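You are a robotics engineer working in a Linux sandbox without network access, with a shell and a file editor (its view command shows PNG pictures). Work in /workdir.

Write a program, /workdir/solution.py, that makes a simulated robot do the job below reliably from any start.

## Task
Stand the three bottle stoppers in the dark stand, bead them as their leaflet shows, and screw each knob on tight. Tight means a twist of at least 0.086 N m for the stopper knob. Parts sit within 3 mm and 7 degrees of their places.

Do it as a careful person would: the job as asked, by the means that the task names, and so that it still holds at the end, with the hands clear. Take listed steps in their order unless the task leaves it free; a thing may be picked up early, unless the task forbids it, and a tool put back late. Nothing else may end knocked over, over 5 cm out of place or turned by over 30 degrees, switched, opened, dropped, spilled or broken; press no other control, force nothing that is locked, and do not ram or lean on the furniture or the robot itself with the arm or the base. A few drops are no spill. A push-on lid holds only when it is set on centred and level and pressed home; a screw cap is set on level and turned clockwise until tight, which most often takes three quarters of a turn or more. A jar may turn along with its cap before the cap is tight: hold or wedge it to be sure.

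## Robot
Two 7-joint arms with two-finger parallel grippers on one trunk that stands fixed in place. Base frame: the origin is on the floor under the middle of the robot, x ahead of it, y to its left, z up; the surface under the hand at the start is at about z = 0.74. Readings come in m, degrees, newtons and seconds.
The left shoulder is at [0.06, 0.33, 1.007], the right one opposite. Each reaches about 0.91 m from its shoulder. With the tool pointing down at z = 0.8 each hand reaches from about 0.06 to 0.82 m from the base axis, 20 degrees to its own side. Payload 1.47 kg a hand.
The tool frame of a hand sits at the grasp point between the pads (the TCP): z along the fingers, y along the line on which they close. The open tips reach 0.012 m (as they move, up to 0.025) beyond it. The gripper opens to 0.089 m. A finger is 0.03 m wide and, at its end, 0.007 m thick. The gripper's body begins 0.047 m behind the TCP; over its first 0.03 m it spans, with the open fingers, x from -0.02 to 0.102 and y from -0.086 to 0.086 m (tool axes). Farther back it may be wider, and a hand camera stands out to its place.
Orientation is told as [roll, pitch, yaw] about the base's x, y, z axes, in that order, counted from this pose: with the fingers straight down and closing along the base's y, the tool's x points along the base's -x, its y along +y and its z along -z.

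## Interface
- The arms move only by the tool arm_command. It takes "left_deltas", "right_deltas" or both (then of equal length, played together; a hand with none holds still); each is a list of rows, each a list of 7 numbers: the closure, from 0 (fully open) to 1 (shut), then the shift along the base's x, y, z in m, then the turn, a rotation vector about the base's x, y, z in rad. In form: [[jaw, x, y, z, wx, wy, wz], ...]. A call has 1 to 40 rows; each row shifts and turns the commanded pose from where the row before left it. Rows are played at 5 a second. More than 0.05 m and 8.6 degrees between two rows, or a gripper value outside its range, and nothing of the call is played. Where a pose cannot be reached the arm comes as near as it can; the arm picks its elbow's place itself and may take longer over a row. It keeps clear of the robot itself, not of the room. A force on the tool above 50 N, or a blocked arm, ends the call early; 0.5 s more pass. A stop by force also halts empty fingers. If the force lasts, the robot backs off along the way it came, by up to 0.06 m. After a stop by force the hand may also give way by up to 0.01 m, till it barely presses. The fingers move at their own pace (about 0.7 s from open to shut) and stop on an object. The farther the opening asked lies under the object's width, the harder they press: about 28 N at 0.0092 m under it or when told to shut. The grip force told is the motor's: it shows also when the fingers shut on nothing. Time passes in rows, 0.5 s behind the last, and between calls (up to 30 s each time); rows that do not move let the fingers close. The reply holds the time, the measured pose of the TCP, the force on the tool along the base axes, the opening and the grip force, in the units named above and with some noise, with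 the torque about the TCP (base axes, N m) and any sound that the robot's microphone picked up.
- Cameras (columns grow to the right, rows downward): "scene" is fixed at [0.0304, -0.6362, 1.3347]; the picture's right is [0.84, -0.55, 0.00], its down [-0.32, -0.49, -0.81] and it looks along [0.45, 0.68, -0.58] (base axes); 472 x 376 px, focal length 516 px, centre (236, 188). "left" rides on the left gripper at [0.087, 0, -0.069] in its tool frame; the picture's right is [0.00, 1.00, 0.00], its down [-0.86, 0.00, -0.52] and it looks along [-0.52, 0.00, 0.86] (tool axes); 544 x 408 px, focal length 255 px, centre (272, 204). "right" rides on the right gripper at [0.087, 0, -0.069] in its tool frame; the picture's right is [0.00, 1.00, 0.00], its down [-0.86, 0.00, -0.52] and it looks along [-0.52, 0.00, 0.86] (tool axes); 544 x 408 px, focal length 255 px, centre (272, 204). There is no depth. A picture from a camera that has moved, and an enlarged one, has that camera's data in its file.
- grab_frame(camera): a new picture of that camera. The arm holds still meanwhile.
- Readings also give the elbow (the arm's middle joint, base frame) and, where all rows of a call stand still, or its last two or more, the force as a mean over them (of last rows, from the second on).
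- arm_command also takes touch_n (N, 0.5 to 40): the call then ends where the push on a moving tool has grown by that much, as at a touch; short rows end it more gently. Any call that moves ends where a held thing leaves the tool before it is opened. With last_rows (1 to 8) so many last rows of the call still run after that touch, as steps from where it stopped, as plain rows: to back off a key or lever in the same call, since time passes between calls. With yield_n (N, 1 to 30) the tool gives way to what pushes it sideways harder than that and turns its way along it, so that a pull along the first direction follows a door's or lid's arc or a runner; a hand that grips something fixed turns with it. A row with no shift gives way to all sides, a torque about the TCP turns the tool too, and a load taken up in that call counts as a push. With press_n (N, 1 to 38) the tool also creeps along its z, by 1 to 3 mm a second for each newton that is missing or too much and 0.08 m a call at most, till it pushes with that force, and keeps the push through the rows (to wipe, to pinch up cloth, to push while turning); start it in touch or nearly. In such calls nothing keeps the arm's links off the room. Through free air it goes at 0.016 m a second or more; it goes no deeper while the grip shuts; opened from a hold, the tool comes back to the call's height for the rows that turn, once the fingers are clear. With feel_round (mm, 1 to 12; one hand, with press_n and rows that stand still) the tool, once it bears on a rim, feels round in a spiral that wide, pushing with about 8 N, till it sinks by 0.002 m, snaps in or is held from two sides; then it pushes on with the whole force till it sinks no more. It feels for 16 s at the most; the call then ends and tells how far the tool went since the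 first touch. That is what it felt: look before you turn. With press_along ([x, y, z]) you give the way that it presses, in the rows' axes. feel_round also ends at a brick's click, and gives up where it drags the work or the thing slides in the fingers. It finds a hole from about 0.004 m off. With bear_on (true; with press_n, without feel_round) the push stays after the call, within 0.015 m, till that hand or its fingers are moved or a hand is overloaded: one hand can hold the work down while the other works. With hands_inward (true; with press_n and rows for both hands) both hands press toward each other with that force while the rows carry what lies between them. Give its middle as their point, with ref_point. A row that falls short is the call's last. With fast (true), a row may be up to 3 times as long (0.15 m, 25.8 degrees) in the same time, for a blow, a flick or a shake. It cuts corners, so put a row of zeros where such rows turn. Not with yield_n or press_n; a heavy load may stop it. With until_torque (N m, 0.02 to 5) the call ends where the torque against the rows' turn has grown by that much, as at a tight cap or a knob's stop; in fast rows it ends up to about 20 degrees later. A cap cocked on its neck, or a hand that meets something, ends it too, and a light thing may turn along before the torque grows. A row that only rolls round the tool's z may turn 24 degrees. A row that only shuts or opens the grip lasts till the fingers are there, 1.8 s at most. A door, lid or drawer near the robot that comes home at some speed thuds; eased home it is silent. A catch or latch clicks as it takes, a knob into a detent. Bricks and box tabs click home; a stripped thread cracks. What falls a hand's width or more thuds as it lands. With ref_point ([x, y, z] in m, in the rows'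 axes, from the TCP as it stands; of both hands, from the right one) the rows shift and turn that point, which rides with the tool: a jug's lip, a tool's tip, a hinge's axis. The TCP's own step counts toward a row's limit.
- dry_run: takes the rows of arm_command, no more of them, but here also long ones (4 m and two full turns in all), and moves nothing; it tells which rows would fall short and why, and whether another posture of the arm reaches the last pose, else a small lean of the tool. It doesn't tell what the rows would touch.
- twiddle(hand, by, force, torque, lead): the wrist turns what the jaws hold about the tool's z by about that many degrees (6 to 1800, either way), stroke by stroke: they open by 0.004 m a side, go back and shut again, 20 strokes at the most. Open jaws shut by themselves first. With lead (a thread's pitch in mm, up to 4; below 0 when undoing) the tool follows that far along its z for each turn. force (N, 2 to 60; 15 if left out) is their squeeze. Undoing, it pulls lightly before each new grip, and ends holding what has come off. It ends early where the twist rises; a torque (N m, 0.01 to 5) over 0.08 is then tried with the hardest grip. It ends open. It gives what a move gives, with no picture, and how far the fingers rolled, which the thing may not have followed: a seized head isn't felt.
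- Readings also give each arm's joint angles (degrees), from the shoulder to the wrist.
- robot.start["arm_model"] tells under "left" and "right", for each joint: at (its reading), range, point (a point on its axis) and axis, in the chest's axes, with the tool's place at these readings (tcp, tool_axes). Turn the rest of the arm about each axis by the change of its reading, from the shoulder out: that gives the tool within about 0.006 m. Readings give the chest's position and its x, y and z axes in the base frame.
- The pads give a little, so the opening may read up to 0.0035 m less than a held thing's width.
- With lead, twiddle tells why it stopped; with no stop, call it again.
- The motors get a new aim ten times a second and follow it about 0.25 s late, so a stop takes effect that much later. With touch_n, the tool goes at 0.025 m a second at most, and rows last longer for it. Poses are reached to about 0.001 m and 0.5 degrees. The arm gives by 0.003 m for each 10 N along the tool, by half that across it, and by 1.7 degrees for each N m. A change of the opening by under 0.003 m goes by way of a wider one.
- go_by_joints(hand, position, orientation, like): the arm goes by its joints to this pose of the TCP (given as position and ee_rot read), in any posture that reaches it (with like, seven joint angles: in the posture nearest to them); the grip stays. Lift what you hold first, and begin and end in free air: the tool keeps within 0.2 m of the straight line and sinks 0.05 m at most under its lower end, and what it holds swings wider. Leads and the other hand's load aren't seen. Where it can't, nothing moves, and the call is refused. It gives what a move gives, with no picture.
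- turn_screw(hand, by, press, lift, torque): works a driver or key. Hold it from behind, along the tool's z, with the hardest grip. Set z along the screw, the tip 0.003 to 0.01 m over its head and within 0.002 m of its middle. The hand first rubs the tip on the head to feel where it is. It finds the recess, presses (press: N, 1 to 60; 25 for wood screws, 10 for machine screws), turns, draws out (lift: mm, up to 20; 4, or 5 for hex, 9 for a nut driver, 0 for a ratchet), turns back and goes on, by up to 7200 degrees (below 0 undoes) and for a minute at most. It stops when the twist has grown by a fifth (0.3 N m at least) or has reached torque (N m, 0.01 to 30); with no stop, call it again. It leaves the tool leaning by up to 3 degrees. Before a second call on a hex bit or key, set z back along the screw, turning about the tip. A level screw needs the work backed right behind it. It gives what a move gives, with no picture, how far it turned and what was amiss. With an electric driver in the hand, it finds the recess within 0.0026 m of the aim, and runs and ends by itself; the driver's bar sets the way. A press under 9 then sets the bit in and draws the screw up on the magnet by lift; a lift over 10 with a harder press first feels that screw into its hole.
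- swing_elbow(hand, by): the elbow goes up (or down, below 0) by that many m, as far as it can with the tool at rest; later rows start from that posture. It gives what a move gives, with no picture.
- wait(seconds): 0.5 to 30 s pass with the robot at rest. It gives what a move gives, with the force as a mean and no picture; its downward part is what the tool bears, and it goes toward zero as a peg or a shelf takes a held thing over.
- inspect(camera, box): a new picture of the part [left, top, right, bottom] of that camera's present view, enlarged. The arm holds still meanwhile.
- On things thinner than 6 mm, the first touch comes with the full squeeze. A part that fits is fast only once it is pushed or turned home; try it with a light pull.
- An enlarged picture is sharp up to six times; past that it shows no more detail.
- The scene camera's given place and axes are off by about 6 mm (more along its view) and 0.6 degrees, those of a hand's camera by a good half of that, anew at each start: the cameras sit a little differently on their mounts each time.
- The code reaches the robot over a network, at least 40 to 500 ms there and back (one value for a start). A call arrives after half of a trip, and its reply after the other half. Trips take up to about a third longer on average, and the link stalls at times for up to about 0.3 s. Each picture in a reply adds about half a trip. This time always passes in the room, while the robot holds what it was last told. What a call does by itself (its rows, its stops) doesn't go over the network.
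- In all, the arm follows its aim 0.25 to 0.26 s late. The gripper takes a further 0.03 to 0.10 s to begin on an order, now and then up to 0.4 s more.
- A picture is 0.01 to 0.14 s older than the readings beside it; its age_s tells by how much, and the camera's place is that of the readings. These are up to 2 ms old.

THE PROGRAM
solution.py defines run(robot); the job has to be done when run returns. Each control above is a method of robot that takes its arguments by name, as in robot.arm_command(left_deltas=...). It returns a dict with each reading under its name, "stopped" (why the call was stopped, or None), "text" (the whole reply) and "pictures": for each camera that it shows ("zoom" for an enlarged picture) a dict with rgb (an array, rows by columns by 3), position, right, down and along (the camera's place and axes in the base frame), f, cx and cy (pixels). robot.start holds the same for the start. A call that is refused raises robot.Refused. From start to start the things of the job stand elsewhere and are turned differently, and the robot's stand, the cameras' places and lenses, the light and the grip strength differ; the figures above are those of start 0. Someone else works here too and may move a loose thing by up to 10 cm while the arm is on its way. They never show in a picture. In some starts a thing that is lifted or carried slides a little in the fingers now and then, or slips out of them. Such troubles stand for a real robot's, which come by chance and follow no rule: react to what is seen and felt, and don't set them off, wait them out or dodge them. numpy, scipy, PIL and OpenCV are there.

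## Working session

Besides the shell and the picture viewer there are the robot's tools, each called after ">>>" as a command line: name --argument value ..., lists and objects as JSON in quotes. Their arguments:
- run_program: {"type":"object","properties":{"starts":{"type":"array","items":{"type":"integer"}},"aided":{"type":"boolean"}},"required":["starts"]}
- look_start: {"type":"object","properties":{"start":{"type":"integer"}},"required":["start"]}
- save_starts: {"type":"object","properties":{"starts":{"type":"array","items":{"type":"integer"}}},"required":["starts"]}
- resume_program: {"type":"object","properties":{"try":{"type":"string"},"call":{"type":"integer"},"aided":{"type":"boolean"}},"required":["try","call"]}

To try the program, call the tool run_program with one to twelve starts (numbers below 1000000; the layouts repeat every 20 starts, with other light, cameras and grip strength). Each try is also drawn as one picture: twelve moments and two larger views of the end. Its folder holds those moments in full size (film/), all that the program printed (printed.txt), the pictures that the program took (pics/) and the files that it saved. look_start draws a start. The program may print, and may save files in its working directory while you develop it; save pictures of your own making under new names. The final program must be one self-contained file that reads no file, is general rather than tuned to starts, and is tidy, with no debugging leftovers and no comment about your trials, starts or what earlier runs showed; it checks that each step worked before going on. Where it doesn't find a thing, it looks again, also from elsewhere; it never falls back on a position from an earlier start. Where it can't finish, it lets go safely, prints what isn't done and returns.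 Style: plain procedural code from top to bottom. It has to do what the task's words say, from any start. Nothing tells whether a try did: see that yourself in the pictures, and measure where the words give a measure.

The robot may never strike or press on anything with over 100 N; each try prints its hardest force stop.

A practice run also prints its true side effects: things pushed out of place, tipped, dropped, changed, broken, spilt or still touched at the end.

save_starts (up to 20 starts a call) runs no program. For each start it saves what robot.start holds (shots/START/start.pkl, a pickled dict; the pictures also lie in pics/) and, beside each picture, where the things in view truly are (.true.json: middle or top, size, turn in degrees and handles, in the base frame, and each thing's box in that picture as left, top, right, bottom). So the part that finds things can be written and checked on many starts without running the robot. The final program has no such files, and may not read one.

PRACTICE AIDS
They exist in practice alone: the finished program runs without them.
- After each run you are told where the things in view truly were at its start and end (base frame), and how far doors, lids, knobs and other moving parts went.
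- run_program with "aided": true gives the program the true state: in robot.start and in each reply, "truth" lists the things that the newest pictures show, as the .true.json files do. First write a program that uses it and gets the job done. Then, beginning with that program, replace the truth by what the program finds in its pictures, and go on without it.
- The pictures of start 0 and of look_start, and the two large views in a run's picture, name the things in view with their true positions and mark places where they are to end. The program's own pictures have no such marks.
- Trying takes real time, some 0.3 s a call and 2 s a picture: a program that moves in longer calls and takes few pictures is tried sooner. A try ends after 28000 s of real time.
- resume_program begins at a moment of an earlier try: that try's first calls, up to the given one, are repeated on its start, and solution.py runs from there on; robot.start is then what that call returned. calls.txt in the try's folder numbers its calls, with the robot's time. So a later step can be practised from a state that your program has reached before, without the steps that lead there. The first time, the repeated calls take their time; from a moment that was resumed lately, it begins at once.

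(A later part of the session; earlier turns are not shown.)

>>> run_program --starts '[160,161,162,163,164,165,167,169]' --aided true

```text
start 160: the program ran to its end; ended at 922 s after 436 calls; force stops 0; side effects: none; picture: runs/032_start160/film.png
truly, at the start (base frame, m): dark stopper stand middle [0.391, -0.024, 0.766], turned -98.0 degrees; bottle stopper middle [0.486, 0.039, 0.807], turned -94.0 degrees; gold disc bead middle [0.302, 0.132, 0.745], turned -10.0 degrees; blue ball bead middle [0.333, -0.27, 0.75], turned 160.0 degrees; gold disc bead middle [0.427, 0.276, 0.754], turned 28.0 degrees; white ball bead middle [0.442, -0.264, 0.747], turned -90.0 degrees; bottle stopper middle [0.482, -0.013, 0.807], turned -94.0 degrees; white ball bead middle [0.312, -0.085, 0.747], turned 117.0 degrees; orange ball bead middle [0.552, -0.178, 0.753], turned 108.0 degrees; white ball bead middle [0.26, 0.085, 0.747], turned 79.0 degrees; bottle stopper middle [0.479, -0.065, 0.807], turned -94.0 degrees; green ring bead middle [0.297, -0.006, 0.746], turned -90.0 degrees; gold disc bead middle [0.3, 0.2, 0.745], turned -123.0 degrees; red barrel bead middle [0.422, -0.192, 0.76], turned 138.0 degrees; gold disc bead middle [0.24, 0.04, 0.745], turned 37.0 degrees; stopper knob middle [0.573, -0.064, 0.748], turned 4.0 degrees
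truly, at the end (base frame, m): dark stopper stand middle [0.39, -0.024, 0.766], turned -97.0 degrees; bottle stopper middle [0.397, 0.033, 0.807], turned -96.0 degrees; gold disc bead middle [0.302, 0.132, 0.745], turned -10.0 degrees; blue ball bead middle [0.333, -0.27, 0.75], turned 160.0 degrees; gold disc bead middle [0.427, 0.276, 0.754], turned 28.0 degrees; white ball bead middle [0.442, -0.264, 0.747], turned -90.0 degrees; bottle stopper middle [0.428, -0.078, 0.755], turned -24.0 degrees; white ball bead middle [0.312, -0.085, 0.747], turned 117.0 degrees; orange ball bead middle [0.552, -0.178, 0.753], turned 108.0 degrees; white ball bead middle [0.26, 0.085, 0.747], turned 79.0 degrees; bottle stopper middle [0.479, -0.064, 0.807], turned -94.0 degrees; green ring bead middle [0.297, -0.006, 0.746], turned -90.0 degrees; gold disc bead middle [0.3, 0.2, 0.745], turned -123.0 degrees; red barrel bead middle [0.422, -0.192, 0.76], turned 138.0 degrees; gold disc bead middle [0.24, 0.04, 0.745], turned 37.0 degrees; stopper knob middle [0.573, -0.064, 0.748], turned 4.0 degrees
standing stopper 2: INJECT drop
standing stopper 2: the stopper is nowhere to be seen
standing stopper 2: the stopper is nowhere to be seen
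standing stopper 2: the stopper is nowhere to be seen
standing stopper 2: the stopper is nowhere to be seen
FAILED standing stopper 2
Not done: standing stopper 2, standing stopper 3, gold bead on stopper 1, white bead on stopper 2, green bead on stopper 3, blue bead on stopper 1, orange bead on stopper 2, gold bead on stopper 3, gold bead on stopper 1, white bead on stopper 2, red bead on stopper 3, white bead on stopper 1, gold bead on stopper 3, knob on stopper 1, knob on stopper 2, knob on stopper 3
time 921.7 calls 436 real 1485 MB 350

start 161: the program ran to its end; ended at 1676 s after 932 calls; force stops 0; side effects: none; picture: runs/032_start161/film.png
truly, at the start (base frame, m): dark stopper stand middle [0.405, -0.043, 0.766], turned -91.0 degrees; bottle stopper middle [0.495, -0.003, 0.807], turned -76.0 degrees; gold disc bead middle [0.631, 0.187, 0.745], turned -48.0 degrees; blue ball bead middle [0.316, -0.138, 0.75], turned -25.0 degrees; gold disc bead middle [0.271, 0.002, 0.745], turned 85.0 degrees; white ball bead middle [0.293, -0.321, 0.747], turned -125.0 degrees; bottle stopper middle [0.507, -0.053, 0.807], turned -76.0 degrees; white ball bead middle [0.502, 0.223, 0.747], turned 70.0 degrees; orange ball bead middle [0.533, -0.18, 0.753], turned -44.0 degrees; white ball bead middle [0.227, 0.062, 0.747], turned -133.0 degrees; bottle stopper middle [0.52, -0.103, 0.807], turned -76.0 degrees; green ring bead middle [0.429, -0.331, 0.746], turned -130.0 degrees; gold disc bead middle [0.314, -0.033, 0.745], turned -84.0 degrees; red barrel bead middle [0.401, -0.144, 0.751], turned 138.0 degrees; gold disc bead middle [0.521, -0.23, 0.745], turned -58.0 degrees; stopper knob middle [0.334, -0.321, 0.748], turned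 37.0 degrees
truly, at the end (base frame, m): dark stopper stand middle [0.404, -0.044, 0.766], turned -91.0 degrees; bottle stopper middle [0.406, 0.015, 0.807], turned -77.0 degrees; gold disc bead middle [0.631, 0.187, 0.745], turned -48.0 degrees; blue ball bead middle [0.407, 0.015, 0.816], turned -75.0 degrees; gold disc bead middle [0.271, 0.002, 0.745], turned 85.0 degrees; white ball bead middle [0.293, -0.321, 0.747], turned -125.0 degrees; bottle stopper middle [0.405, -0.044, 0.807], turned 120.0 degrees; white ball bead middle [0.502, 0.223, 0.747], turned 70.0 degrees; orange ball bead middle [0.405, -0.043, 0.819], turned 145.0 degrees; white ball bead middle [0.227, 0.062, 0.747], turned -133.0 degrees; bottle stopper middle [0.403, -0.102, 0.807], turned 139.0 degrees; green ring bead middle [0.419, -0.072, 0.798], turned -160.0 degrees; gold disc bead middle [0.314, -0.033, 0.745], turned -84.0 degrees; red barrel bead middle [0.404, -0.102, 0.817], turned -155.0 degrees; gold disc bead middle [0.521, -0.23, 0.745], turned -58.0 degrees; stopper knob middle [0.334, -0.321, 0.748], turned 37.0 degrees
standing stopper 2: INJECT drop
standing stopper 3: INJECT drop
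green bead on stopper 3: INJECT on top
green bead on stopper 3: no clear pose is in reach
green bead on stopper 3: no clear pose is in reach
green bead on stopper 3: no clear pose is in reach
green bead on stopper 3: no clear pose is in reach
FAILED green bead on stopper 3
blue bead on stopper 1: INJECT on top
orange bead on stopper 2: INJECT bead drop
red bead on stopper 3: INJECT bead drop
time 1675.9 calls 932 real 2241 MB 376

start 162: the program ran to its end; ended at 894 s after 437 calls; force stops 0; side effects: none; picture: runs/032_start162/film.png
truly, at the start (base frame, m): dark stopper stand middle [0.5, 0.049, 0.766], turned -92.0 degrees; bottle stopper middle [0.652, 0.122, 0.807], turned -88.0 degrees; gold disc bead middle [0.581, 0.33, 0.745], turned -61.0 degrees; blue ball bead middle [0.393, -0.169, 0.759], turned 152.0 degrees; gold disc bead middle [0.427, 0.01, 0.745], turned 37.0 degrees; white ball bead middle [0.326, 0.03, 0.747], turned 65.0 degrees; bottle stopper middle [0.654, 0.07, 0.807], turned -88.0 degrees; white ball bead middle [0.286, 0.027, 0.747], turned 148.0 degrees; orange ball bead middle [0.653, -0.067, 0.753], turned -97.0 degrees; white ball bead middle [0.45, 0.339, 0.747], turned -123.0 degrees; bottle stopper middle [0.656, 0.018, 0.807], turned -88.0 degrees; green ring bead middle [0.463, -0.185, 0.755], turned -21.0 degrees; gold disc bead middle [0.431, 0.21, 0.754], turned -101.0 degrees; red barrel bead middle [0.424, 0.134, 0.751], turned 166.0 degrees; gold disc bead middle [0.359, 0.081, 0.745], turned 84.0 degrees; stopper knob middle [0.401, 0.074, 0.748], turned -142.0 degrees
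truly, at the end (base frame, m): dark stopper stand middle [0.499, 0.048, 0.766], turned -92.0 degrees; bottle stopper middle [0.502, 0.106, 0.807], turned -86.0 degrees; gold disc bead middle [0.581, 0.33, 0.745], turned -61.0 degrees; blue ball bead middle [0.393, -0.169, 0.759], turned 152.0 degrees; gold disc bead middle [0.427, 0.01, 0.745], turned 37.0 degrees; white ball bead middle [0.326, 0.03, 0.747], turned 65.0 degrees; bottle stopper middle [0.556, 0.061, 0.777], turned -82.0 degrees; white ball bead middle [0.286, 0.027, 0.747], turned 148.0 degrees; orange ball bead middle [0.653, -0.067, 0.753], turned -97.0 degrees; white ball bead middle [0.45, 0.339, 0.747], turned -123.0 degrees; bottle stopper middle [0.657, 0.018, 0.807], turned -88.0 degrees; green ring bead middle [0.463, -0.185, 0.755], turned -21.0 degrees; gold disc bead middle [0.431, 0.21, 0.754], turned -101.0 degrees; red barrel bead middle [0.424, 0.134, 0.751], turned 166.0 degrees; gold disc bead middle [0.359, 0.081, 0.745], turned 84.0 degrees; stopper knob middle [0.401, 0.074, 0.748], turned -142.0 degrees
standing stopper 1: it slipped out of the fingers
standing stopper 2: INJECT drop
standing stopper 2: no clear pose is in reach
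standing stopper 2: no clear pose is in reach
standing stopper 2: no clear pose is in reach
standing stopper 2: no clear pose is in reach
FAILED standing stopper 2
Not done: standing stopper 2, standing stopper 3, gold bead on stopper 1, white bead on stopper 2, green bead on stopper 3, blue bead on stopper 1, orange bead on stopper 2, gold bead on stopper 3, gold bead on stopper 1, white bead on stopper 2, red bead on stopper 3, white bead on stopper 1, gold bead on stopper 3, knob on stopper 1, knob on stopper 2, knob on stopper 3
time 894.1 calls 437 real 1334 MB 352

start 163: the program ran to its end; ended at 2301 s after 1433 calls; force stops 2, the hardest at 55 N; side effects: none; picture: runs/032_start163/film.png
truly, at the start (base frame, m): dark stopper stand middle [0.414, 0.0, 0.766], turned -34.0 degrees; bottle stopper middle [0.605, 0.023, 0.807], turned -80.0 degrees; gold disc bead middle [0.507, 0.184, 0.754], turned -13.0 degrees; blue ball bead middle [0.612, 0.135, 0.75], turned -21.0 degrees; gold disc bead middle [0.543, 0.081, 0.745], turned 133.0 degrees; white ball bead middle [0.555, -0.182, 0.747], turned 67.0 degrees; bottle stopper middle [0.614, -0.028, 0.807], turned -80.0 degrees; white ball bead middle [0.654, 0.268, 0.747], turned -68.0 degrees; orange ball bead middle [0.34, -0.226, 0.762], turned 104.0 degrees; white ball bead middle [0.548, 0.018, 0.747], turned 97.0 degrees; bottle stopper middle [0.623, -0.079, 0.807], turned -80.0 degrees; green ring bead middle [0.339, -0.115, 0.751], turned -166.0 degrees; gold disc bead middle [0.398, 0.111, 0.745], turned -88.0 degrees; red barrel bead middle [0.394, -0.058, 0.75], turned 19.0 degrees; gold disc bead middle [0.415, -0.274, 0.745], turned 73.0 degrees; stopper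 knob middle [0.655, -0.167, 0.748], turned 64.0 degrees
truly, at the end (base frame, m): dark stopper stand middle [0.414, 0.0, 0.766], turned -34.0 degrees; bottle stopper middle [0.366, 0.033, 0.807], turned -46.0 degrees; gold disc bead middle [0.507, 0.184, 0.754], turned -13.0 degrees; blue ball bead middle [0.606, -0.055, 0.802], turned -105.0 degrees; gold disc bead middle [0.543, 0.081, 0.745], turned 133.0 degrees; white ball bead middle [0.555, -0.182, 0.747], turned 67.0 degrees; bottle stopper middle [0.414, 0.0, 0.807], turned -127.0 degrees; white ball bead middle [0.654, 0.268, 0.747], turned -68.0 degrees; orange ball bead middle [0.353, -0.206, 0.763], turned 164.0 degrees; white ball bead middle [0.548, 0.018, 0.747], turned 97.0 degrees; bottle stopper middle [0.495, -0.079, 0.755], turned -87.0 degrees; green ring bead middle [0.338, -0.062, 0.746], turned 72.0 degrees; gold disc bead middle [0.398, 0.111, 0.745], turned -88.0 degrees; red barrel bead middle [0.353, 0.136, 0.751], turned 85.0 degrees; gold disc bead middle [0.415, -0.274, 0.745], turned 73.0 degrees; stopper knob middle [0.655, -0.167, 0.748], turned 64.0 degrees
standing stopper 1: it slipped out of the fingers
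standing stopper 2: INJECT drop
standing stopper 3: INJECT drop
standing stopper 3: no clear pose is in reach
standing stopper 3: no clear pose is in reach
standing stopper 3: no clear pose is in reach
standing stopper 3: no clear pose is in reach
FAILED standing stopper 3
green bead on stopper 3: no clear pose is in reach
green bead on stopper 3: no clear pose is in reach
green bead on stopper 3: no clear pose is in reach
green bead on stopper 3: the arm fell short
green bead on stopper 3: no clear pose is in reach
FAILED green bead on stopper 3
blue bead on stopper 1: INJECT on top
blue bead on stopper 1: no clear pose is in reach
blue bead on stopper 1: no clear pose is in reach
blue bead on stopper 1: no clear pose is in reach
blue bead on stopper 1: no clear pose is in reach
FAILED blue bead on stopper 1
orange bead on stopper 2: stopped in row 8 (right hand): the force on the tool passed its limit at 50 N (the readings are from after the stop); the commanded pose is now the measured one
orange bead on stopper 2: no clear pose is in reach
orange bead on stopper 2: no clear pose is in reach
orange bead on stopper 2: the arm fell short
orange bead on stopper 2: no clear pose is in reach
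FAILED orange bead on stopper 2
red bead on stopper 3: stopped in row 10 (right hand): the force on the tool passed its limit at 55 N (the readings are from after the stop); the commanded pose is now the measured one
red bead on stopper 3: no clear pose is in reach
red bead on stopper 3: the arm fell short
time 2300.8 calls 1399 real 3531 MB 399

start 164: the program ran to its end; ended at 1778 s after 935 calls; force stops 0; side effects: none; picture: runs/032_start164/film.png
truly, at the start (base frame, m): dark stopper stand middle [0.38, 0.034, 0.766], turned 91.0 degrees; bottle stopper middle [0.495, 0.115, 0.807], turned -87.0 degrees; gold disc bead middle [0.416, 0.218, 0.754], turned -172.0 degrees; blue ball bead middle [0.525, -0.094, 0.75], turned -122.0 degrees; gold disc bead middle [0.256, 0.246, 0.745], turned 83.0 degrees; white ball bead middle [0.467, -0.123, 0.756], turned -48.0 degrees; bottle stopper middle [0.497, 0.063, 0.807], turned -87.0 degrees; white ball bead middle [0.221, -0.105, 0.747], turned 175.0 degrees; orange ball bead middle [0.568, -0.211, 0.753], turned -84.0 degrees; white ball bead middle [0.436, 0.182, 0.756], turned 56.0 degrees; bottle stopper middle [0.5, 0.011, 0.807], turned -87.0 degrees; green ring bead middle [0.308, 0.027, 0.746], turned 43.0 degrees; gold disc bead middle [0.257, 0.032, 0.745], turned 158.0 degrees; red barrel bead middle [0.235, -0.064, 0.751], turned 56.0 degrees; gold disc bead middle [0.413, -0.103, 0.754], turned 97.0 degrees; stopper knob middle [0.293, -0.022, 0.748], turned 153.0 degrees
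truly, at the end (base frame, m): dark stopper stand middle [0.378, 0.035, 0.766], turned 91.0 degrees; bottle stopper middle [0.377, 0.093, 0.807], turned -87.0 degrees; gold disc bead middle [0.416, 0.218, 0.754], turned -172.0 degrees; blue ball bead middle [0.377, 0.092, 0.816], turned -30.0 degrees; gold disc bead middle [0.256, 0.246, 0.745], turned 83.0 degrees; white ball bead middle [0.467, -0.123, 0.756], turned -48.0 degrees; bottle stopper middle [0.378, 0.036, 0.807], turned 22.0 degrees; white ball bead middle [0.221, -0.105, 0.747], turned 175.0 degrees; orange ball bead middle [0.378, 0.035, 0.819], turned -71.0 degrees; white ball bead middle [0.436, 0.182, 0.756], turned 56.0 degrees; bottle stopper middle [0.379, -0.022, 0.807], turned 6.0 degrees; green ring bead middle [0.38, -0.022, 0.812], turned -73.0 degrees; gold disc bead middle [0.178, 0.049, 0.745], turned 101.0 degrees; red barrel bead middle [0.379, -0.022, 0.829], turned 153.0 degrees; gold disc bead middle [0.413, -0.103, 0.754], turned 97.0 degrees; stopper knob middle [0.293, -0.022, 0.748], turned 153.0 degrees
standing stopper 2: INJECT drop
standing stopper 3: INJECT drop
standing stopper 3: it slipped out of the fingers
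green bead on stopper 3: no clear pose is in reach
blue bead on stopper 1: INJECT on top
orange bead on stopper 2: INJECT bead drop
orange bead on stopper 2: the orange is not where it should be
red bead on stopper 3: INJECT bead drop
time 1777.8 calls 935 real 2283 MB 370

start 165: the program ran to its end; ended at 954 s after 397 calls; force stops 0; side effects: none; picture: runs/032_start165/film.png
truly, at the start (base frame, m): dark stopper stand middle [0.459, -0.057, 0.766], turned -93.0 degrees; bottle stopper middle [0.553, -0.018, 0.807], turned -69.0 degrees; gold disc bead middle [0.315, 0.024, 0.745], turned -62.0 degrees; blue ball bead middle [0.577, -0.215, 0.75], turned -142.0 degrees; gold disc bead middle [0.35, 0.163, 0.754], turned -74.0 degrees; white ball bead middle [0.277, -0.332, 0.747], turned 134.0 degrees; bottle stopper middle [0.572, -0.067, 0.807], turned -69.0 degrees; white ball bead middle [0.635, 0.054, 0.747], turned -179.0 degrees; orange ball bead middle [0.362, -0.016, 0.753], turned -130.0 degrees; white ball bead middle [0.5, 0.231, 0.747], turned -25.0 degrees; bottle stopper middle [0.591, -0.115, 0.807], turned -69.0 degrees; green ring bead middle [0.431, -0.267, 0.755], turned 11.0 degrees; gold disc bead middle [0.358, -0.117, 0.745], turned -134.0 degrees; red barrel bead middle [0.277, -0.214, 0.751], turned -43.0 degrees; gold disc bead middle [0.26, -0.147, 0.745], turned 176.0 degrees; stopper knob middle [0.332, -0.304, 0.748], turned 52.0 degrees
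truly, at the end (base frame, m): dark stopper stand middle [0.459, -0.057, 0.766], turned -93.0 degrees; bottle stopper middle [0.463, 0.002, 0.807], turned -71.0 degrees; gold disc bead middle [0.315, 0.024, 0.745], turned -62.0 degrees; blue ball bead middle [0.577, -0.215, 0.75], turned -142.0 degrees; gold disc bead middle [0.35, 0.163, 0.754], turned -74.0 degrees; white ball bead middle [0.277, -0.332, 0.747], turned 134.0 degrees; bottle stopper middle [0.532, -0.109, 0.755], turned 58.0 degrees; white ball bead middle [0.635, 0.054, 0.747], turned -179.0 degrees; orange ball bead middle [0.362, -0.016, 0.753], turned -130.0 degrees; white ball bead middle [0.5, 0.231, 0.747], turned -25.0 degrees; bottle stopper middle [0.592, -0.115, 0.807], turned -71.0 degrees; green ring bead middle [0.431, -0.267, 0.755], turned 11.0 degrees; gold disc bead middle [0.358, -0.117, 0.745], turned -134.0 degrees; red barrel bead middle [0.277, -0.214, 0.751], turned -43.0 degrees; gold disc bead middle [0.26, -0.147, 0.745], turned 176.0 degrees; stopper knob middle [0.332, -0.304, 0.748], turned 52.0 degrees
standing stopper 2: INJECT drop
standing stopper 2: no clear pose is in reach
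standing stopper 2: no clear pose is in reach
standing stopper 2: no clear pose is in reach
standing stopper 2: the stopper is nowhere to be seen
FAILED standing stopper 2
Not done: standing stopper 2, standing stopper 3, gold bead on stopper 1, white bead on stopper 2, green bead on stopper 3, blue bead on stopper 1, orange bead on stopper 2, gold bead on stopper 3, gold bead on stopper 1, white bead on stopper 2, red bead on stopper 3, white bead on stopper 1, gold bead on stopper 3, knob on stopper 1, knob on stopper 2, knob on stopper 3
time 953.2 calls 397 real 1410 MB 348

start 167: the program ran to its end; ended at 884 s after 407 calls; force stops 0; side effects: none; picture: runs/032_start167/film.png
truly, at the start (base frame, m): dark stopper stand middle [0.372, 0.016, 0.766], turned 3.0 degrees; bottle stopper middle [0.593, 0.071, 0.807], turned -89.0 degrees; gold disc bead middle [0.468, 0.167, 0.754], turned -88.0 degrees; blue ball bead middle [0.275, -0.162, 0.75], turned 65.0 degrees; gold disc bead middle [0.296, 0.219, 0.745], turned 130.0 degrees; white ball bead middle [0.374, -0.149, 0.756], turned -107.0 degrees; bottle stopper middle [0.593, 0.019, 0.807], turned -89.0 degrees; white ball bead middle [0.405, 0.134, 0.756], turned -168.0 degrees; orange ball bead middle [0.377, -0.073, 0.753], turned -143.0 degrees; white ball bead middle [0.278, 0.179, 0.747], turned 49.0 degrees; bottle stopper middle [0.594, -0.033, 0.807], turned -89.0 degrees; green ring bead middle [0.534, -0.087, 0.746], turned 31.0 degrees; gold disc bead middle [0.602, 0.172, 0.745], turned 51.0 degrees; red barrel bead middle [0.414, -0.261, 0.751], turned 91.0 degrees; gold disc bead middle [0.527, -0.272, 0.745], turned 29.0 degrees; stopper knob middle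 [0.589, -0.161, 0.748], turned -168.0 degrees
truly, at the end (base frame, m): dark stopper stand middle [0.37, 0.015, 0.766], turned 3.0 degrees; bottle stopper middle [0.428, 0.019, 0.807], turned -88.0 degrees; gold disc bead middle [0.468, 0.167, 0.754], turned -88.0 degrees; blue ball bead middle [0.275, -0.162, 0.75], turned 65.0 degrees; gold disc bead middle [0.296, 0.219, 0.745], turned 130.0 degrees; white ball bead middle [0.374, -0.149, 0.756], turned -107.0 degrees; bottle stopper middle [0.529, 0.022, 0.755], turned 64.0 degrees; white ball bead middle [0.405, 0.134, 0.756], turned -168.0 degrees; orange ball bead middle [0.377, -0.073, 0.753], turned -143.0 degrees; white ball bead middle [0.278, 0.179, 0.747], turned 49.0 degrees; bottle stopper middle [0.595, -0.033, 0.807], turned -88.0 degrees; green ring bead middle [0.534, -0.087, 0.746], turned 31.0 degrees; gold disc bead middle [0.602, 0.172, 0.745], turned 51.0 degrees; red barrel bead middle [0.414, -0.261, 0.751], turned 91.0 degrees; gold disc bead middle [0.527, -0.272, 0.745], turned 29.0 degrees; stopper knob middle [0.589, -0.161, 0.748], turned -168.0 degrees
standing stopper 1: no clear pose is in reach
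standing stopper 2: INJECT drop
standing stopper 2: no clear pose is in reach
standing stopper 2: no clear pose is in reach
standing stopper 2: no clear pose is in reach
standing stopper 2: no clear pose is in reach
FAILED standing stopper 2
Not done: standing stopper 2, standing stopper 3, gold bead on stopper 1, white bead on stopper 2, green bead on stopper 3, blue bead on stopper 1, orange bead on stopper 2, gold bead on stopper 3, gold bead on stopper 1, white bead on stopper 2, red bead on stopper 3, white bead on stopper 1, gold bead on stopper 3, knob on stopper 1, knob on stopper 2, knob on stopper 3
time 884.0 calls 407 real 1363 MB 356

start 169: the program ran to its end; ended at 1049 s after 473 calls; force stops 0; side effects: none; picture: runs/032_start169/film.png
truly, at the start (base frame, m): dark stopper stand middle [0.497, 0.035, 0.766], turned -102.0 degrees; bottle stopper middle [0.601, 0.161, 0.807], turned -93.0 degrees; gold disc bead middle [0.389, -0.038, 0.745], turned 117.0 degrees; blue ball bead middle [0.301, -0.18, 0.751], turned 145.0 degrees; gold disc bead middle [0.338, 0.168, 0.754], turned 103.0 degrees; white ball bead middle [0.345, -0.212, 0.747], turned 175.0 degrees; bottle stopper middle [0.599, 0.109, 0.807], turned -93.0 degrees; white ball bead middle [0.414, 0.383, 0.747], turned 7.0 degrees; orange ball bead middle [0.267, -0.173, 0.753], turned -175.0 degrees; white ball bead middle [0.377, 0.313, 0.747], turned -109.0 degrees; bottle stopper middle [0.596, 0.057, 0.807], turned -93.0 degrees; green ring bead middle [0.261, -0.057, 0.746], turned -41.0 degrees; gold disc bead middle [0.59, 0.222, 0.745], turned -27.0 degrees; red barrel bead middle [0.35, -0.082, 0.76], turned 73.0 degrees; gold disc bead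 middle [0.589, -0.088, 0.745], turned -150.0 degrees; stopper knob middle [0.459, -0.225, 0.748], turned -125.0 degrees
truly, at the end (base frame, m): dark stopper stand middle [0.494, 0.035, 0.766], turned -100.0 degrees; bottle stopper middle [0.505, 0.092, 0.807], turned -96.0 degrees; gold disc bead middle [0.389, -0.038, 0.745], turned 117.0 degrees; blue ball bead middle [0.301, -0.18, 0.751], turned 145.0 degrees; gold disc bead middle [0.338, 0.168, 0.754], turned 103.0 degrees; white ball bead middle [0.345, -0.212, 0.747], turned 175.0 degrees; bottle stopper middle [0.539, 0.03, 0.755], turned -24.0 degrees; white ball bead middle [0.414, 0.383, 0.747], turned 7.0 degrees; orange ball bead middle [0.267, -0.173, 0.753], turned -175.0 degrees; white ball bead middle [0.377, 0.313, 0.747], turned -109.0 degrees; bottle stopper middle [0.599, 0.057, 0.807], turned -93.0 degrees; green ring bead middle [0.261, -0.057, 0.746], turned -41.0 degrees; gold disc bead middle [0.59, 0.222, 0.745], turned -27.0 degrees; red barrel bead middle [0.35, -0.082, 0.76], turned 73.0 degrees; gold disc bead middle [0.589, -0.088, 0.745], turned -150.0 degrees; stopper knob middle [0.459, -0.225, 0.748], turned -125.0 degrees
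standing stopper 1: no clear pose is in reach
standing stopper 2: INJECT drop
standing stopper 2: no clear pose is in reach
standing stopper 2: no clear pose is in reach
standing stopper 2: no clear pose is in reach
standing stopper 2: no clear pose is in reach
FAILED standing stopper 2
Not done: standing stopper 2, standing stopper 3, gold bead on stopper 1, white bead on stopper 2, green bead on stopper 3, blue bead on stopper 1, orange bead on stopper 2, gold bead on stopper 3, gold bead on stopper 1, white bead on stopper 2, red bead on stopper 3, white bead on stopper 1, gold bead on stopper 3, knob on stopper 1, knob on stopper 2, knob on stopper 3
time 1049.3 calls 473 real 1535 MB 349
```

```bash
cd /workdir; for r in 160 161 162 163 164 165 167 169; do echo "--- $r"; grep -h "INJECT\|!!\|held p\|find_fallen\|at draw\|at over_hole\|SOUND" runs/032_start$r/log.txt | awk '/bead/{exit} {print}' | cut -c1-165 | head -24; done
```

```text
--- 160
 127.8   at draw_stopper left [485.  40. 907.] yaw 180 pitch 0 cost 0.0 off [ 0.4 -1.3 -0.4] J [ 21  12  14 112  -4  56  37]
 127.8 INJECT slide 0.024 swing -26
 145.8   at over_hole left [396.  33. 927.] yaw 180 pitch 0 cost 0.0 off [ 1.1  1.  -0.3] J [ 23  -2  18 126   0  56  41]
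 145.8   held p18 [25.4 -1.  61.1] lean 27.3 err [-0.2 -0.6 -2.7] 26
 148.4   at over_hole left [401.  32. 947.] yaw 180 pitch -27 cost 0.0 off [0.4 0.6 0.5] J [ 19  16  16 100  11  86  32]
 148.4   held p19 [25.6 -0.9 62.3] lean 0.8 err [-0.7 -0.8 -2.3] 1
 168.9   at draw_stopper left [481. -12. 907.] yaw 180 pitch 0 cost 0.0 off [-0.6 -1.2  0.5] J [ 25  18  16 105  -6  58  44]
 188.1 !!  standing stopper 2 INJECT drop ['sink_stopper']
 302.4   fit#47 find_fallen_stopper rod p43 0.01 moved [-17.5 -11.1 -14.4] lean 59
 332.1   fit#48 find_fallen_stopper rod p46 -0.00 moved [ 18.6  11.1 -12.7] lean 57 err [ 7.6  8.1 -7.7]
 358.9   fit#49 find_fallen_stopper rod p49 -0.01 moved [ -0.9  -5.5 -19.2] lean 53
 358.9 !!  standing stopper 2 the stopper is nowhere to be seen ['seek_stopper', 'find_fallen_stopper']
 492.9   fit#52 find_fallen_stopper rod p70 0.00 moved [-11.9  -8.7 -19.4] lean 51
 520.2   fit#53 find_fallen_stopper rod p73 0.02 moved [-18.8   0.4 -19.6] lean 48
 543.8   fit#54 find_fallen_stopper rod p76 0.03 moved [ -6.4   2.6 -21.4] lean 38
 543.8 !!  standing stopper 2 the stopper is nowhere to be seen ['seek_stopper', 'find_fallen_stopper']
 672.0   fit#57 find_fallen_stopper rod p97 0.01 moved [-17.1  -9.7 -20.3] lean 49
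 700.6   fit#58 find_fallen_stopper rod p100 -0.01 moved [ -3.1   5.8 -19.1] lean 47
 729.5   fit#59 find_fallen_stopper rod p103 0.01 moved [ 18.8   6.2 -13.6] lean 47 err [ 7.8  8.2 -8.6]
 729.5 !!  standing stopper 2 the stopper is nowhere to be seen ['seek_stopper', 'find_fallen_stopper']
 863.6   fit#62 find_fallen_stopper rod p124 0.01 moved [ -4.2  -0.7 -17.7] lean 44
 895.7   fit#63 find_fallen_stopper rod p127 0.02 moved [-15.9  -8.3 -21. ] lean 49
 921.7   fit#64 find_fallen_stopper rod p130 -0.00 moved [ -9.8 -10.3  -0.5] lean 80
 921.7 !!  standing stopper 2 the stopper is nowhere to be seen ['seek_stopper', 'find_fallen_stopper']
--- 161
 132.4   at draw_stopper right [493.  -2. 907.] yaw -180 pitch 0 cost 0.0 off [-2.  -1.1  0.1] J [ 11  19  29 106 -10  58  44]
 132.4 INJECT slide 0.029 swing -18
 153.2   at over_hole right [403.  16. 927.] yaw -180 pitch 0 cost 0.0 off [ 1.6 -0.3  0.3] J [ 14   7  32 117  -4  58  48]
 153.2   held p18 [20.3 -0.2 69.5] lean 20.0 err [ 0.1 -0.2 -1.8] 18
 156.0   at over_hole right [408.  16. 953.] yaw -180 pitch -20 cost 0.0 off [ 0.9 -1.7  0.8] J [10 20 34 96  3 82 42]
 156.0   held p19 [20.9 -0.4 69.3] lean 0.1 err [-0.1 -0.6 -1.8] 2
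 177.4   at draw_stopper right [506. -53. 907.] yaw -179 pitch 0 cost 0.0 off [-1.2  2.7  1.3] J [  7  16  27 109  -8  57  38]
 195.2 !!  standing stopper 2 INJECT drop ['sink_stopper']
 311.5   fit#46 find_fallen_stopper rod p43 0.02 moved [-19.2 -20.2   9.6] lean 93
 337.6   fit#47 find_fallen_stopper rod p46 0.15 moved [-2.9 18.4 -0.8] lean 79
 359.8   at draw_stopper right [ 460. -161.  826.] yaw -79 pitch 59 cost 8.0 off [-1.8  3.  -2.2] J [   2   21   -4  129   64   70 -149]
 380.2   at over_hole right [405. -38. 936.] yaw -110 pitch -20 cost 0.0 off [-0.8  1.1 -0.9] J [ 20  15  28 104 -14  82 -18]
 380.2   held p49 [14.7 -1.  51.4] lean 1.4 err [ 1.3 -0.3 -2.2] 3
 401.9   at draw_stopper right [ 520. -103.  907.] yaw -110 pitch 0 cost 0.0 off [-0.9  0.4 -0.8] J [  7  12  20 113  -5  55 -40]
 413.2   SOUND heard: thud
 416.8 !!  standing stopper 3 INJECT drop ['sink_stopper']
 535.2   fit#61 find_fallen_stopper rod p73 0.16 moved [ 8.  12.3 -0.8] lean 77
 557.1   at draw_stopper right [ 438. -194.  832.] yaw -94 pitch 58 cost 7.8 off [-2.5 -0.4  1.7] J [   4   10  -10  143   73   65 -149]
 578.0   at over_hole right [390. -94. 923.] yaw -30 pitch -20 cost 0.0 off [-1.4 -0.9 -0.2] J [ 19 -14  24 142 -18  47 -95]
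 578.0   held p76 [ 2.8 -0.3 44.7] lean 2.4 err [0.1 0.1 1.1] 1
--- 162
 138.6   at draw_stopper left [653. 123. 907.] yaw 219 pitch 0 cost 0.0 off [ 0.5 -0.2 -0. ] J [17 34  3 80 -2 66 60]
 138.6 INJECT slide 0.014 swing 9
 152.2 !!  standing stopper 1 it slipped out of the fingers ['draw_stopper', 'grip', 'grip', 'shift', 'play', 'play']
 229.8   at draw_stopper left [653. 122. 907.] yaw 280 pitch 0 cost 0.0 off [-0.5 -0.2  0.3] J [ 29  35 -14  80   8  67 114]
 247.9   at over_hole left [502. 108. 926.] yaw 290 pitch 0 cost 0.0 off [1.  1.3 0.1] J [ 40   8 -14 115   2  58 135]
 247.9   held p30 [ 0.6  1.5 44.2] lean 1.0 err [ 0.9  1.7 -1.3] 0
 270.5   at draw_stopper left [655.  71. 907.] yaw 290 pitch 0 cost 0.0 off [-0.1  0.6 -0.3] J [ 32  40 -13  72   8  70 129]
 286.6   SOUND heard: thud
 289.9 !!  standing stopper 2 INJECT drop ['sink_stopper']
 412.0   fit#46 find_fallen_stopper rod p54 0.21 moved [17.4  4.  -3.5] lean 54
 438.4 !!  standing stopper 2 no clear pose is in reach ['draw_stopper', 'go_to_best', 'go_to_best']
 563.6   fit#50 find_fallen_stopper rod p76 0.19 moved [ 17.6   2.2 -19.6] lean 54
 590.5 !!  standing stopper 2 no clear pose is in reach ['draw_stopper', 'go_to_best', 'go_to_best']
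 716.5   fit#54 find_fallen_stopper rod p98 0.18 moved [ 16.6   2.9 -19.2] lean 54
 742.0 !!  standing stopper 2 no clear pose is in reach ['draw_stopper', 'go_to_best', 'go_to_best']
 867.5   fit#58 find_fallen_stopper rod p120 0.20 moved [17.5  2.  -3.6] lean 54
 894.1 !!  standing stopper 2 no clear pose is in reach ['draw_stopper', 'go_to_best', 'go_to_best']
--- 163
 137.5   at draw_stopper left [606.  23. 907.] yaw 180 pitch 0 cost 0.0 off [ 1.4 -0.5  1.5] J [24 34  7 80 -4 66 32]
 137.5 INJECT slide 0.026 swing 7
 153.7 !!  standing stopper 1 it slipped out of the fingers ['draw_stopper', 'grip', 'grip', 'shift', 'play', 'play']
 233.0   at draw_stopper left [607.  23. 907.] yaw 99 pitch 0 cost 0.0 off [ 0.3 -0.7  0.6] J [ 15  35  20  80 -13  67 -43]
 252.1   at over_hole left [366.  32. 927.] yaw 129 pitch 0 cost 0.0 off [ 0.5 -1.1 -0.9] J [ 19  -5  25 129   2  56  -7]
 252.1   held p30 [ 0.3 -1.3 47.7] lean 0.9 err [-0.2 -0.6  2. ] 0
 274.6   at draw_stopper left [616. -28. 907.] yaw 129 pitch 0 cost 1.7 off [-1.   0.3  1. ] J [ 22  43  18  67 -13  72 -11]
 291.8 !!  standing stopper 2 INJECT drop ['sink_stopper']
 415.7   fit#48 find_fallen_stopper rod p54 0.17 moved [ 0.1  3.2 -1. ] lean 78
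 445.0   at draw_stopper left [533. 126. 835.] yaw 76 pitch 59 cost 15.2 off [ 0.1 -1.2 -0.8] J [ 126  -58 -115  115    9   47 -108]
 465.4   at over_hole left [404.  -7. 944.] yaw 39 pitch -20 cost 0.0 off [ 1.1 -0.8  0.9] J [ 164  -14 -107  116  -35   67  -67]
 465.4   held p57 [ 6.  -0.6 68.4] lean 1.8 err [-2.8 -0.4  5.3] 1
 496.2   at draw_stopper right [624. -79. 907.] yaw -180 pitch 0 cost 0.0 off [ 0.3  0.2 -1. ] J [12 33 16 83 -9 65 30]
 517.3 !!  standing stopper 3 INJECT drop ['sink_stopper']
 638.5   fit#62 find_fallen_stopper rod p81 0.16 moved [ 1.8  0.1 -0.8] lean 78
 666.4 !!  standing stopper 3 no clear pose is in reach ['draw_stopper', 'go_to_best', 'go_to_best']
 786.6   fit#66 find_fallen_stopper rod p103 0.13 moved [ 0.8 -0.  -0.5] lean 77
 810.0 !!  standing stopper 3 no clear pose is in reach ['draw_stopper', 'go_to_best', 'go_to_best']
 939.7   fit#70 find_fallen_stopper rod p125 0.01 moved [ 20.  -19.8  20.6] lean 90
 969.4   fit#71 find_fallen_stopper rod p128 0.17 moved [ 1.6  0.8 -1.2] lean 77
 989.4 !!  standing stopper 3 no clear pose is in reach ['draw_stopper', 'go_to_best', 'go_to_best']
1114.0   fit#75 find_fallen_stopper rod p150 0.14 moved [  2.8  -1.1 -16.8] lean 77
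1141.2 !!  standing stopper 3 no clear pose is in reach ['draw_stopper', 'go_to_best', 'go_to_best']
--- 164
 142.1   at draw_stopper left [494. 116. 907.] yaw 180 pitch 0 cost 0.0 off [ 1.5 -0.3 -0.6] J [ 18   7   8 119  -1  54  27]
 142.1 INJECT slide 0.014 swing -29
 165.6   at over_hole left [380.  93. 927.] yaw 180 pitch 0 cost 0.0 off [ 0.7 -0.7 -2. ] J [ 22 -11  14 136   3  55  34]
 165.6   held p18 [23.7 -1.5 51.8] lean 30.3 err [ 0.1 -1.7 -1.2] 29
 168.8   at over_hole left [385.  91. 938.] yaw 180 pitch -30 cost 0.0 off [ 0.6 -0.5  0.6] J [ 19  10  10 109  12  88  26]
 168.8   held p19 [23.9 -1.5 51.9] lean 0.2 err [-0.3 -1.6 -1.5] 1
 189.1   at draw_stopper left [497.  65. 907.] yaw 180 pitch 0 cost 0.0 off [-0.1  0.2 -0.6] J [ 20  12  12 113  -3  56  33]
 211.2 !!  standing stopper 2 INJECT drop ['sink_stopper']
 338.1   fit#46 find_fallen_stopper rod p43 0.19 moved [ 1.1  1.7 -1.2] lean 77
 363.1   at draw_stopper left [181. 109. 827.] yaw 173 pitch 48 cost 6.0 off [ 0.2 -0.7 -0.3] J [ 83 -26  14 176 -62  50 140]
 386.0   at over_hole left [381.  27. 925.] yaw 100 pitch -30 cost 0.0 off [0.3 0.5 0.8] J [ 175  -38 -108   99  -40  101   -3]
 386.0   held p46 [15.   0.8 41.3] lean 0.0 err [-0.1  0.1 -1.9] 1
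 418.0   at draw_stopper left [499.  14. 907.] yaw 179 pitch 0 cost 0.0 off [ 0.2 -0.5 -1.7] J [ 23  17  14 106  -5  57  40]
 434.9   SOUND heard: thud
 438.6 !!  standing stopper 3 INJECT drop ['sink_stopper']
 569.8   fit#60 find_fallen_stopper rod p70 0.15 moved [ 6.5  4.5 -1.7] lean 76
 602.8   at draw_stopper right [436. -86. 828.] yaw -112 pitch 42 cost 7.6 off [0.  0.3 0.1] J [  32    3   -3  146   96   25 -128]
 616.1 !!  standing stopper 3 it slipped out of the fingers ['draw_stopper', 'grip', 'grip', 'shift', 'play', 'play']
 741.9   fit#65 find_fallen_stopper rod p93 0.15 moved [ 5.8  6.  -0.4] lean 78
 765.4   at draw_stopper right [454. -95. 832.] yaw -102 pitch 58 cost 7.2 off [ 1.9 -1.6 -1.8] J [ -24   13   38  143   93   44 -148]
 789.2   at over_hole right [389. -32. 923.] yaw -230 pitch -20 cost 0.0 off [ 1.6 -1.   1.2] J [-64 -38  84 122  56  82  47]
 789.2   held p96 [ 1.8 -0.3 44.1] lean 0.4 err [-0.6  0.3 -1. ] 1
--- 165
 157.8   at draw_stopper right [553. -18. 907.] yaw -179 pitch 0 cost 0.0 off [1.5 0.7 0.8] J [ 13  27  23  93 -12  62  40]
 157.8 INJECT slide 0.020 swing -1
 184.5   at over_hole right [463.   2. 927.] yaw -179 pitch 0 cost 0.0 off [-0.3  0.2  0.4] J [ 16  13  26 109  -7  60  44]
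 184.5   held p18 [ 2.5 -0.5 64.4] lean 3.6 err [ 0.6 -0.5 -1. ] 1
 187.8   at over_hole right [465.   1. 945.] yaw -179 pitch -4 cost 0.0 off [0.5 0.3 0.2] J [ 15  15  26 103  -4  66  42]
 187.8   held p19 [ 2.1 -0.2 65.2] lean 0.1 err [ 0.3 -0.9 -0.5] 3
 216.0   at draw_stopper right [573. -66. 907.] yaw -180 pitch 0 cost 0.0 off [-0.1  0.1  0.9] J [11 24 20 96 -9 61 33]
 237.2 !!  standing stopper 2 INJECT drop ['sink_stopper']
 380.0   fit#48 find_fallen_stopper rod p43 0.13 moved [ 3.3  4.9 -1.2] lean 78
 401.2 !!  standing stopper 2 no clear pose is in reach ['draw_stopper', 'go_to_best', 'go_to_best']
 549.0   fit#52 find_fallen_stopper rod p65 0.13 moved [ 1.5  3.4 -1.4] lean 77
 570.7 !!  standing stopper 2 no clear pose is in reach ['draw_stopper', 'go_to_best', 'go_to_best']
 715.4   fit#56 find_fallen_stopper rod p87 0.15 moved [ 3.8  4.8 -1.2] lean 77
 737.4 !!  standing stopper 2 no clear pose is in reach ['draw_stopper', 'go_to_best', 'go_to_best']
 884.9   fit#60 find_fallen_stopper rod p109 0.01 moved [15.4 -1.  18.8] lean 95
 923.2   fit#61 find_fallen_stopper rod p112 -0.01 moved [ 17.1   9.8 -13.6] lean 50
 953.2   fit#62 find_fallen_stopper rod p115 -0.01 moved [ -8.5   6.  -18.8] lean 57
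 953.2 !!  standing stopper 2 the stopper is nowhere to be seen ['seek_stopper', 'find_fallen_stopper']
--- 167
 142.9   at draw_stopper left [592.  70. 907.] yaw 180 pitch 0 cost 0.0 off [ 0.4  0.2 -0.5] J [22 27  6 91 -3 62 28]
 142.9 INJECT slide 0.014 swing -29
 157.1 !!  standing stopper 1 no clear pose is in reach ['sink_stopper', 'sink_stopper', 'over_hole', 'go_to_best', 'go_to_best']
 222.2   at over_hole left [430.  18. 927.] yaw 190 pitch 0 cost 0.0 off [-1.  -0.4 -0.5] J [ 19   5  22 118  -2  57  52]
 222.2   held p26 [19.7  0.4 53.5] lean 26.3 err [ 0.2  0.4 -1.9] 26
 225.3   at over_hole left [436.  19. 938.] yaw 180 pitch -26 cost 0.0 off [ 0.1  0.  -0. ] J [15 24 21 92  7 87 35]
 225.3   held p27 [19.8  0.8 54.1] lean 0.3 err [ 0.2  1.2 -1.6] 1
 245.3   at draw_stopper left [593.  18. 907.] yaw 180 pitch 0 cost 0.0 off [-0.7 -0.4 -0.2] J [18 33 16 83 -9 66 36]
 265.1 !!  standing stopper 2 INJECT drop ['sink_stopper']
 396.4   fit#45 find_fallen_stopper rod p51 0.16 moved [ 6.7 -1.4 -0.9] lean 77
 427.3 !!  standing stopper 2 no clear pose is in reach ['draw_stopper', 'go_to_best', 'go_to_best']
 551.5   fit#49 find_fallen_stopper rod p73 0.17 moved [ -0.4  -6.6 -17.3] lean 77
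 577.2 !!  standing stopper 2 no clear pose is in reach ['draw_stopper', 'go_to_best', 'go_to_best']
 702.9   fit#53 find_fallen_stopper rod p95 0.18 moved [  3.5  -3.3 -16.9] lean 77
 729.6 !!  standing stopper 2 no clear pose is in reach ['draw_stopper', 'go_to_best', 'go_to_best']
 855.9   fit#57 find_fallen_stopper rod p117 0.16 moved [ 8.5 -5.4 -1.3] lean 77
 884.0 !!  standing stopper 2 no clear pose is in reach ['draw_stopper', 'go_to_best', 'go_to_best']
--- 169
 140.9   at draw_stopper left [603. 161. 907.] yaw 179 pitch 0 cost 0.0 off [-0.3  0.4  2.3] J [18 22  0 98  0 60 17]
 140.9 INJECT slide 0.021 swing -27
 162.6 !!  standing stopper 1 no clear pose is in reach ['sink_stopper', 'sink_stopper', 'over_hole', 'go_to_best', 'go_to_best']
 223.7   at over_hole left [510.  92. 927.] yaw 190 pitch 0 cost 0.0 off [-0.3  1.7 -1.6] J [ 18  10  10 113  -2  58  39]
 223.7   held p26 [25.2 -0.1 58. ] lean 27.8 err [ 2.6  0.5 -3.5] 27
 226.9   at over_hole left [514.  92. 944.] yaw 179 pitch -28 cost 0.0 off [-1.6  0.6  0.6] J [14 31 11 78  6 96 25]
 226.9   held p27 [24.1  0.  59.5] lean 1.2 err [ 1.  -0.1 -2.5] 0
 251.0   at draw_stopper left [600. 109. 907.] yaw 179 pitch 0 cost 0.0 off [-0.3 -0.7  0.6] J [15 25  8 94 -4 61 24]
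 271.3 !!  standing stopper 2 INJECT drop ['sink_stopper']
 399.4   fit#47 find_fallen_stopper rod p51 0.00 moved [ -0.1  -7.6 -20.8] lean 45
 430.2   fit#48 find_fallen_stopper rod p54 0.03 moved [-14.8  -2.2 -17.8] lean 42
 464.2   fit#49 find_fallen_stopper rod p57 0.19 moved [-1.1  3.4 -0.7] lean 77
 495.5 !!  standing stopper 2 no clear pose is in reach ['draw_stopper', 'go_to_best', 'go_to_best']
 624.4   fit#53 find_fallen_stopper rod p79 0.17 moved [  4.   17.7 -17.3] lean 77
 650.4 !!  standing stopper 2 no clear pose is in reach ['draw_stopper', 'go_to_best', 'go_to_best']
 774.8   fit#57 find_fallen_stopper rod p101 -0.01 moved [  9.8  -3.8 -23.7] lean 43
 799.5   fit#58 find_fallen_stopper rod p104 0.20 moved [ 5.9 18.4 -0.7] lean 77
 827.4 !!  standing stopper 2 no clear pose is in reach ['draw_stopper', 'go_to_best', 'go_to_best']
 958.3   fit#62 find_fallen_stopper rod p126 0.04 moved [  4.  -14.9 -19.3] lean 45
 989.2   fit#63 find_fallen_stopper rod p129 -0.01 moved [  3.2   3.9 -22.3] lean 51
1023.0   fit#64 find_fallen_stopper rod p132 0.19 moved [-4.  10.5 -0.7] lean 77
1049.3 !!  standing stopper 2 no clear pose is in reach ['draw_stopper', 'go_to_best', 'go_to_best']
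```

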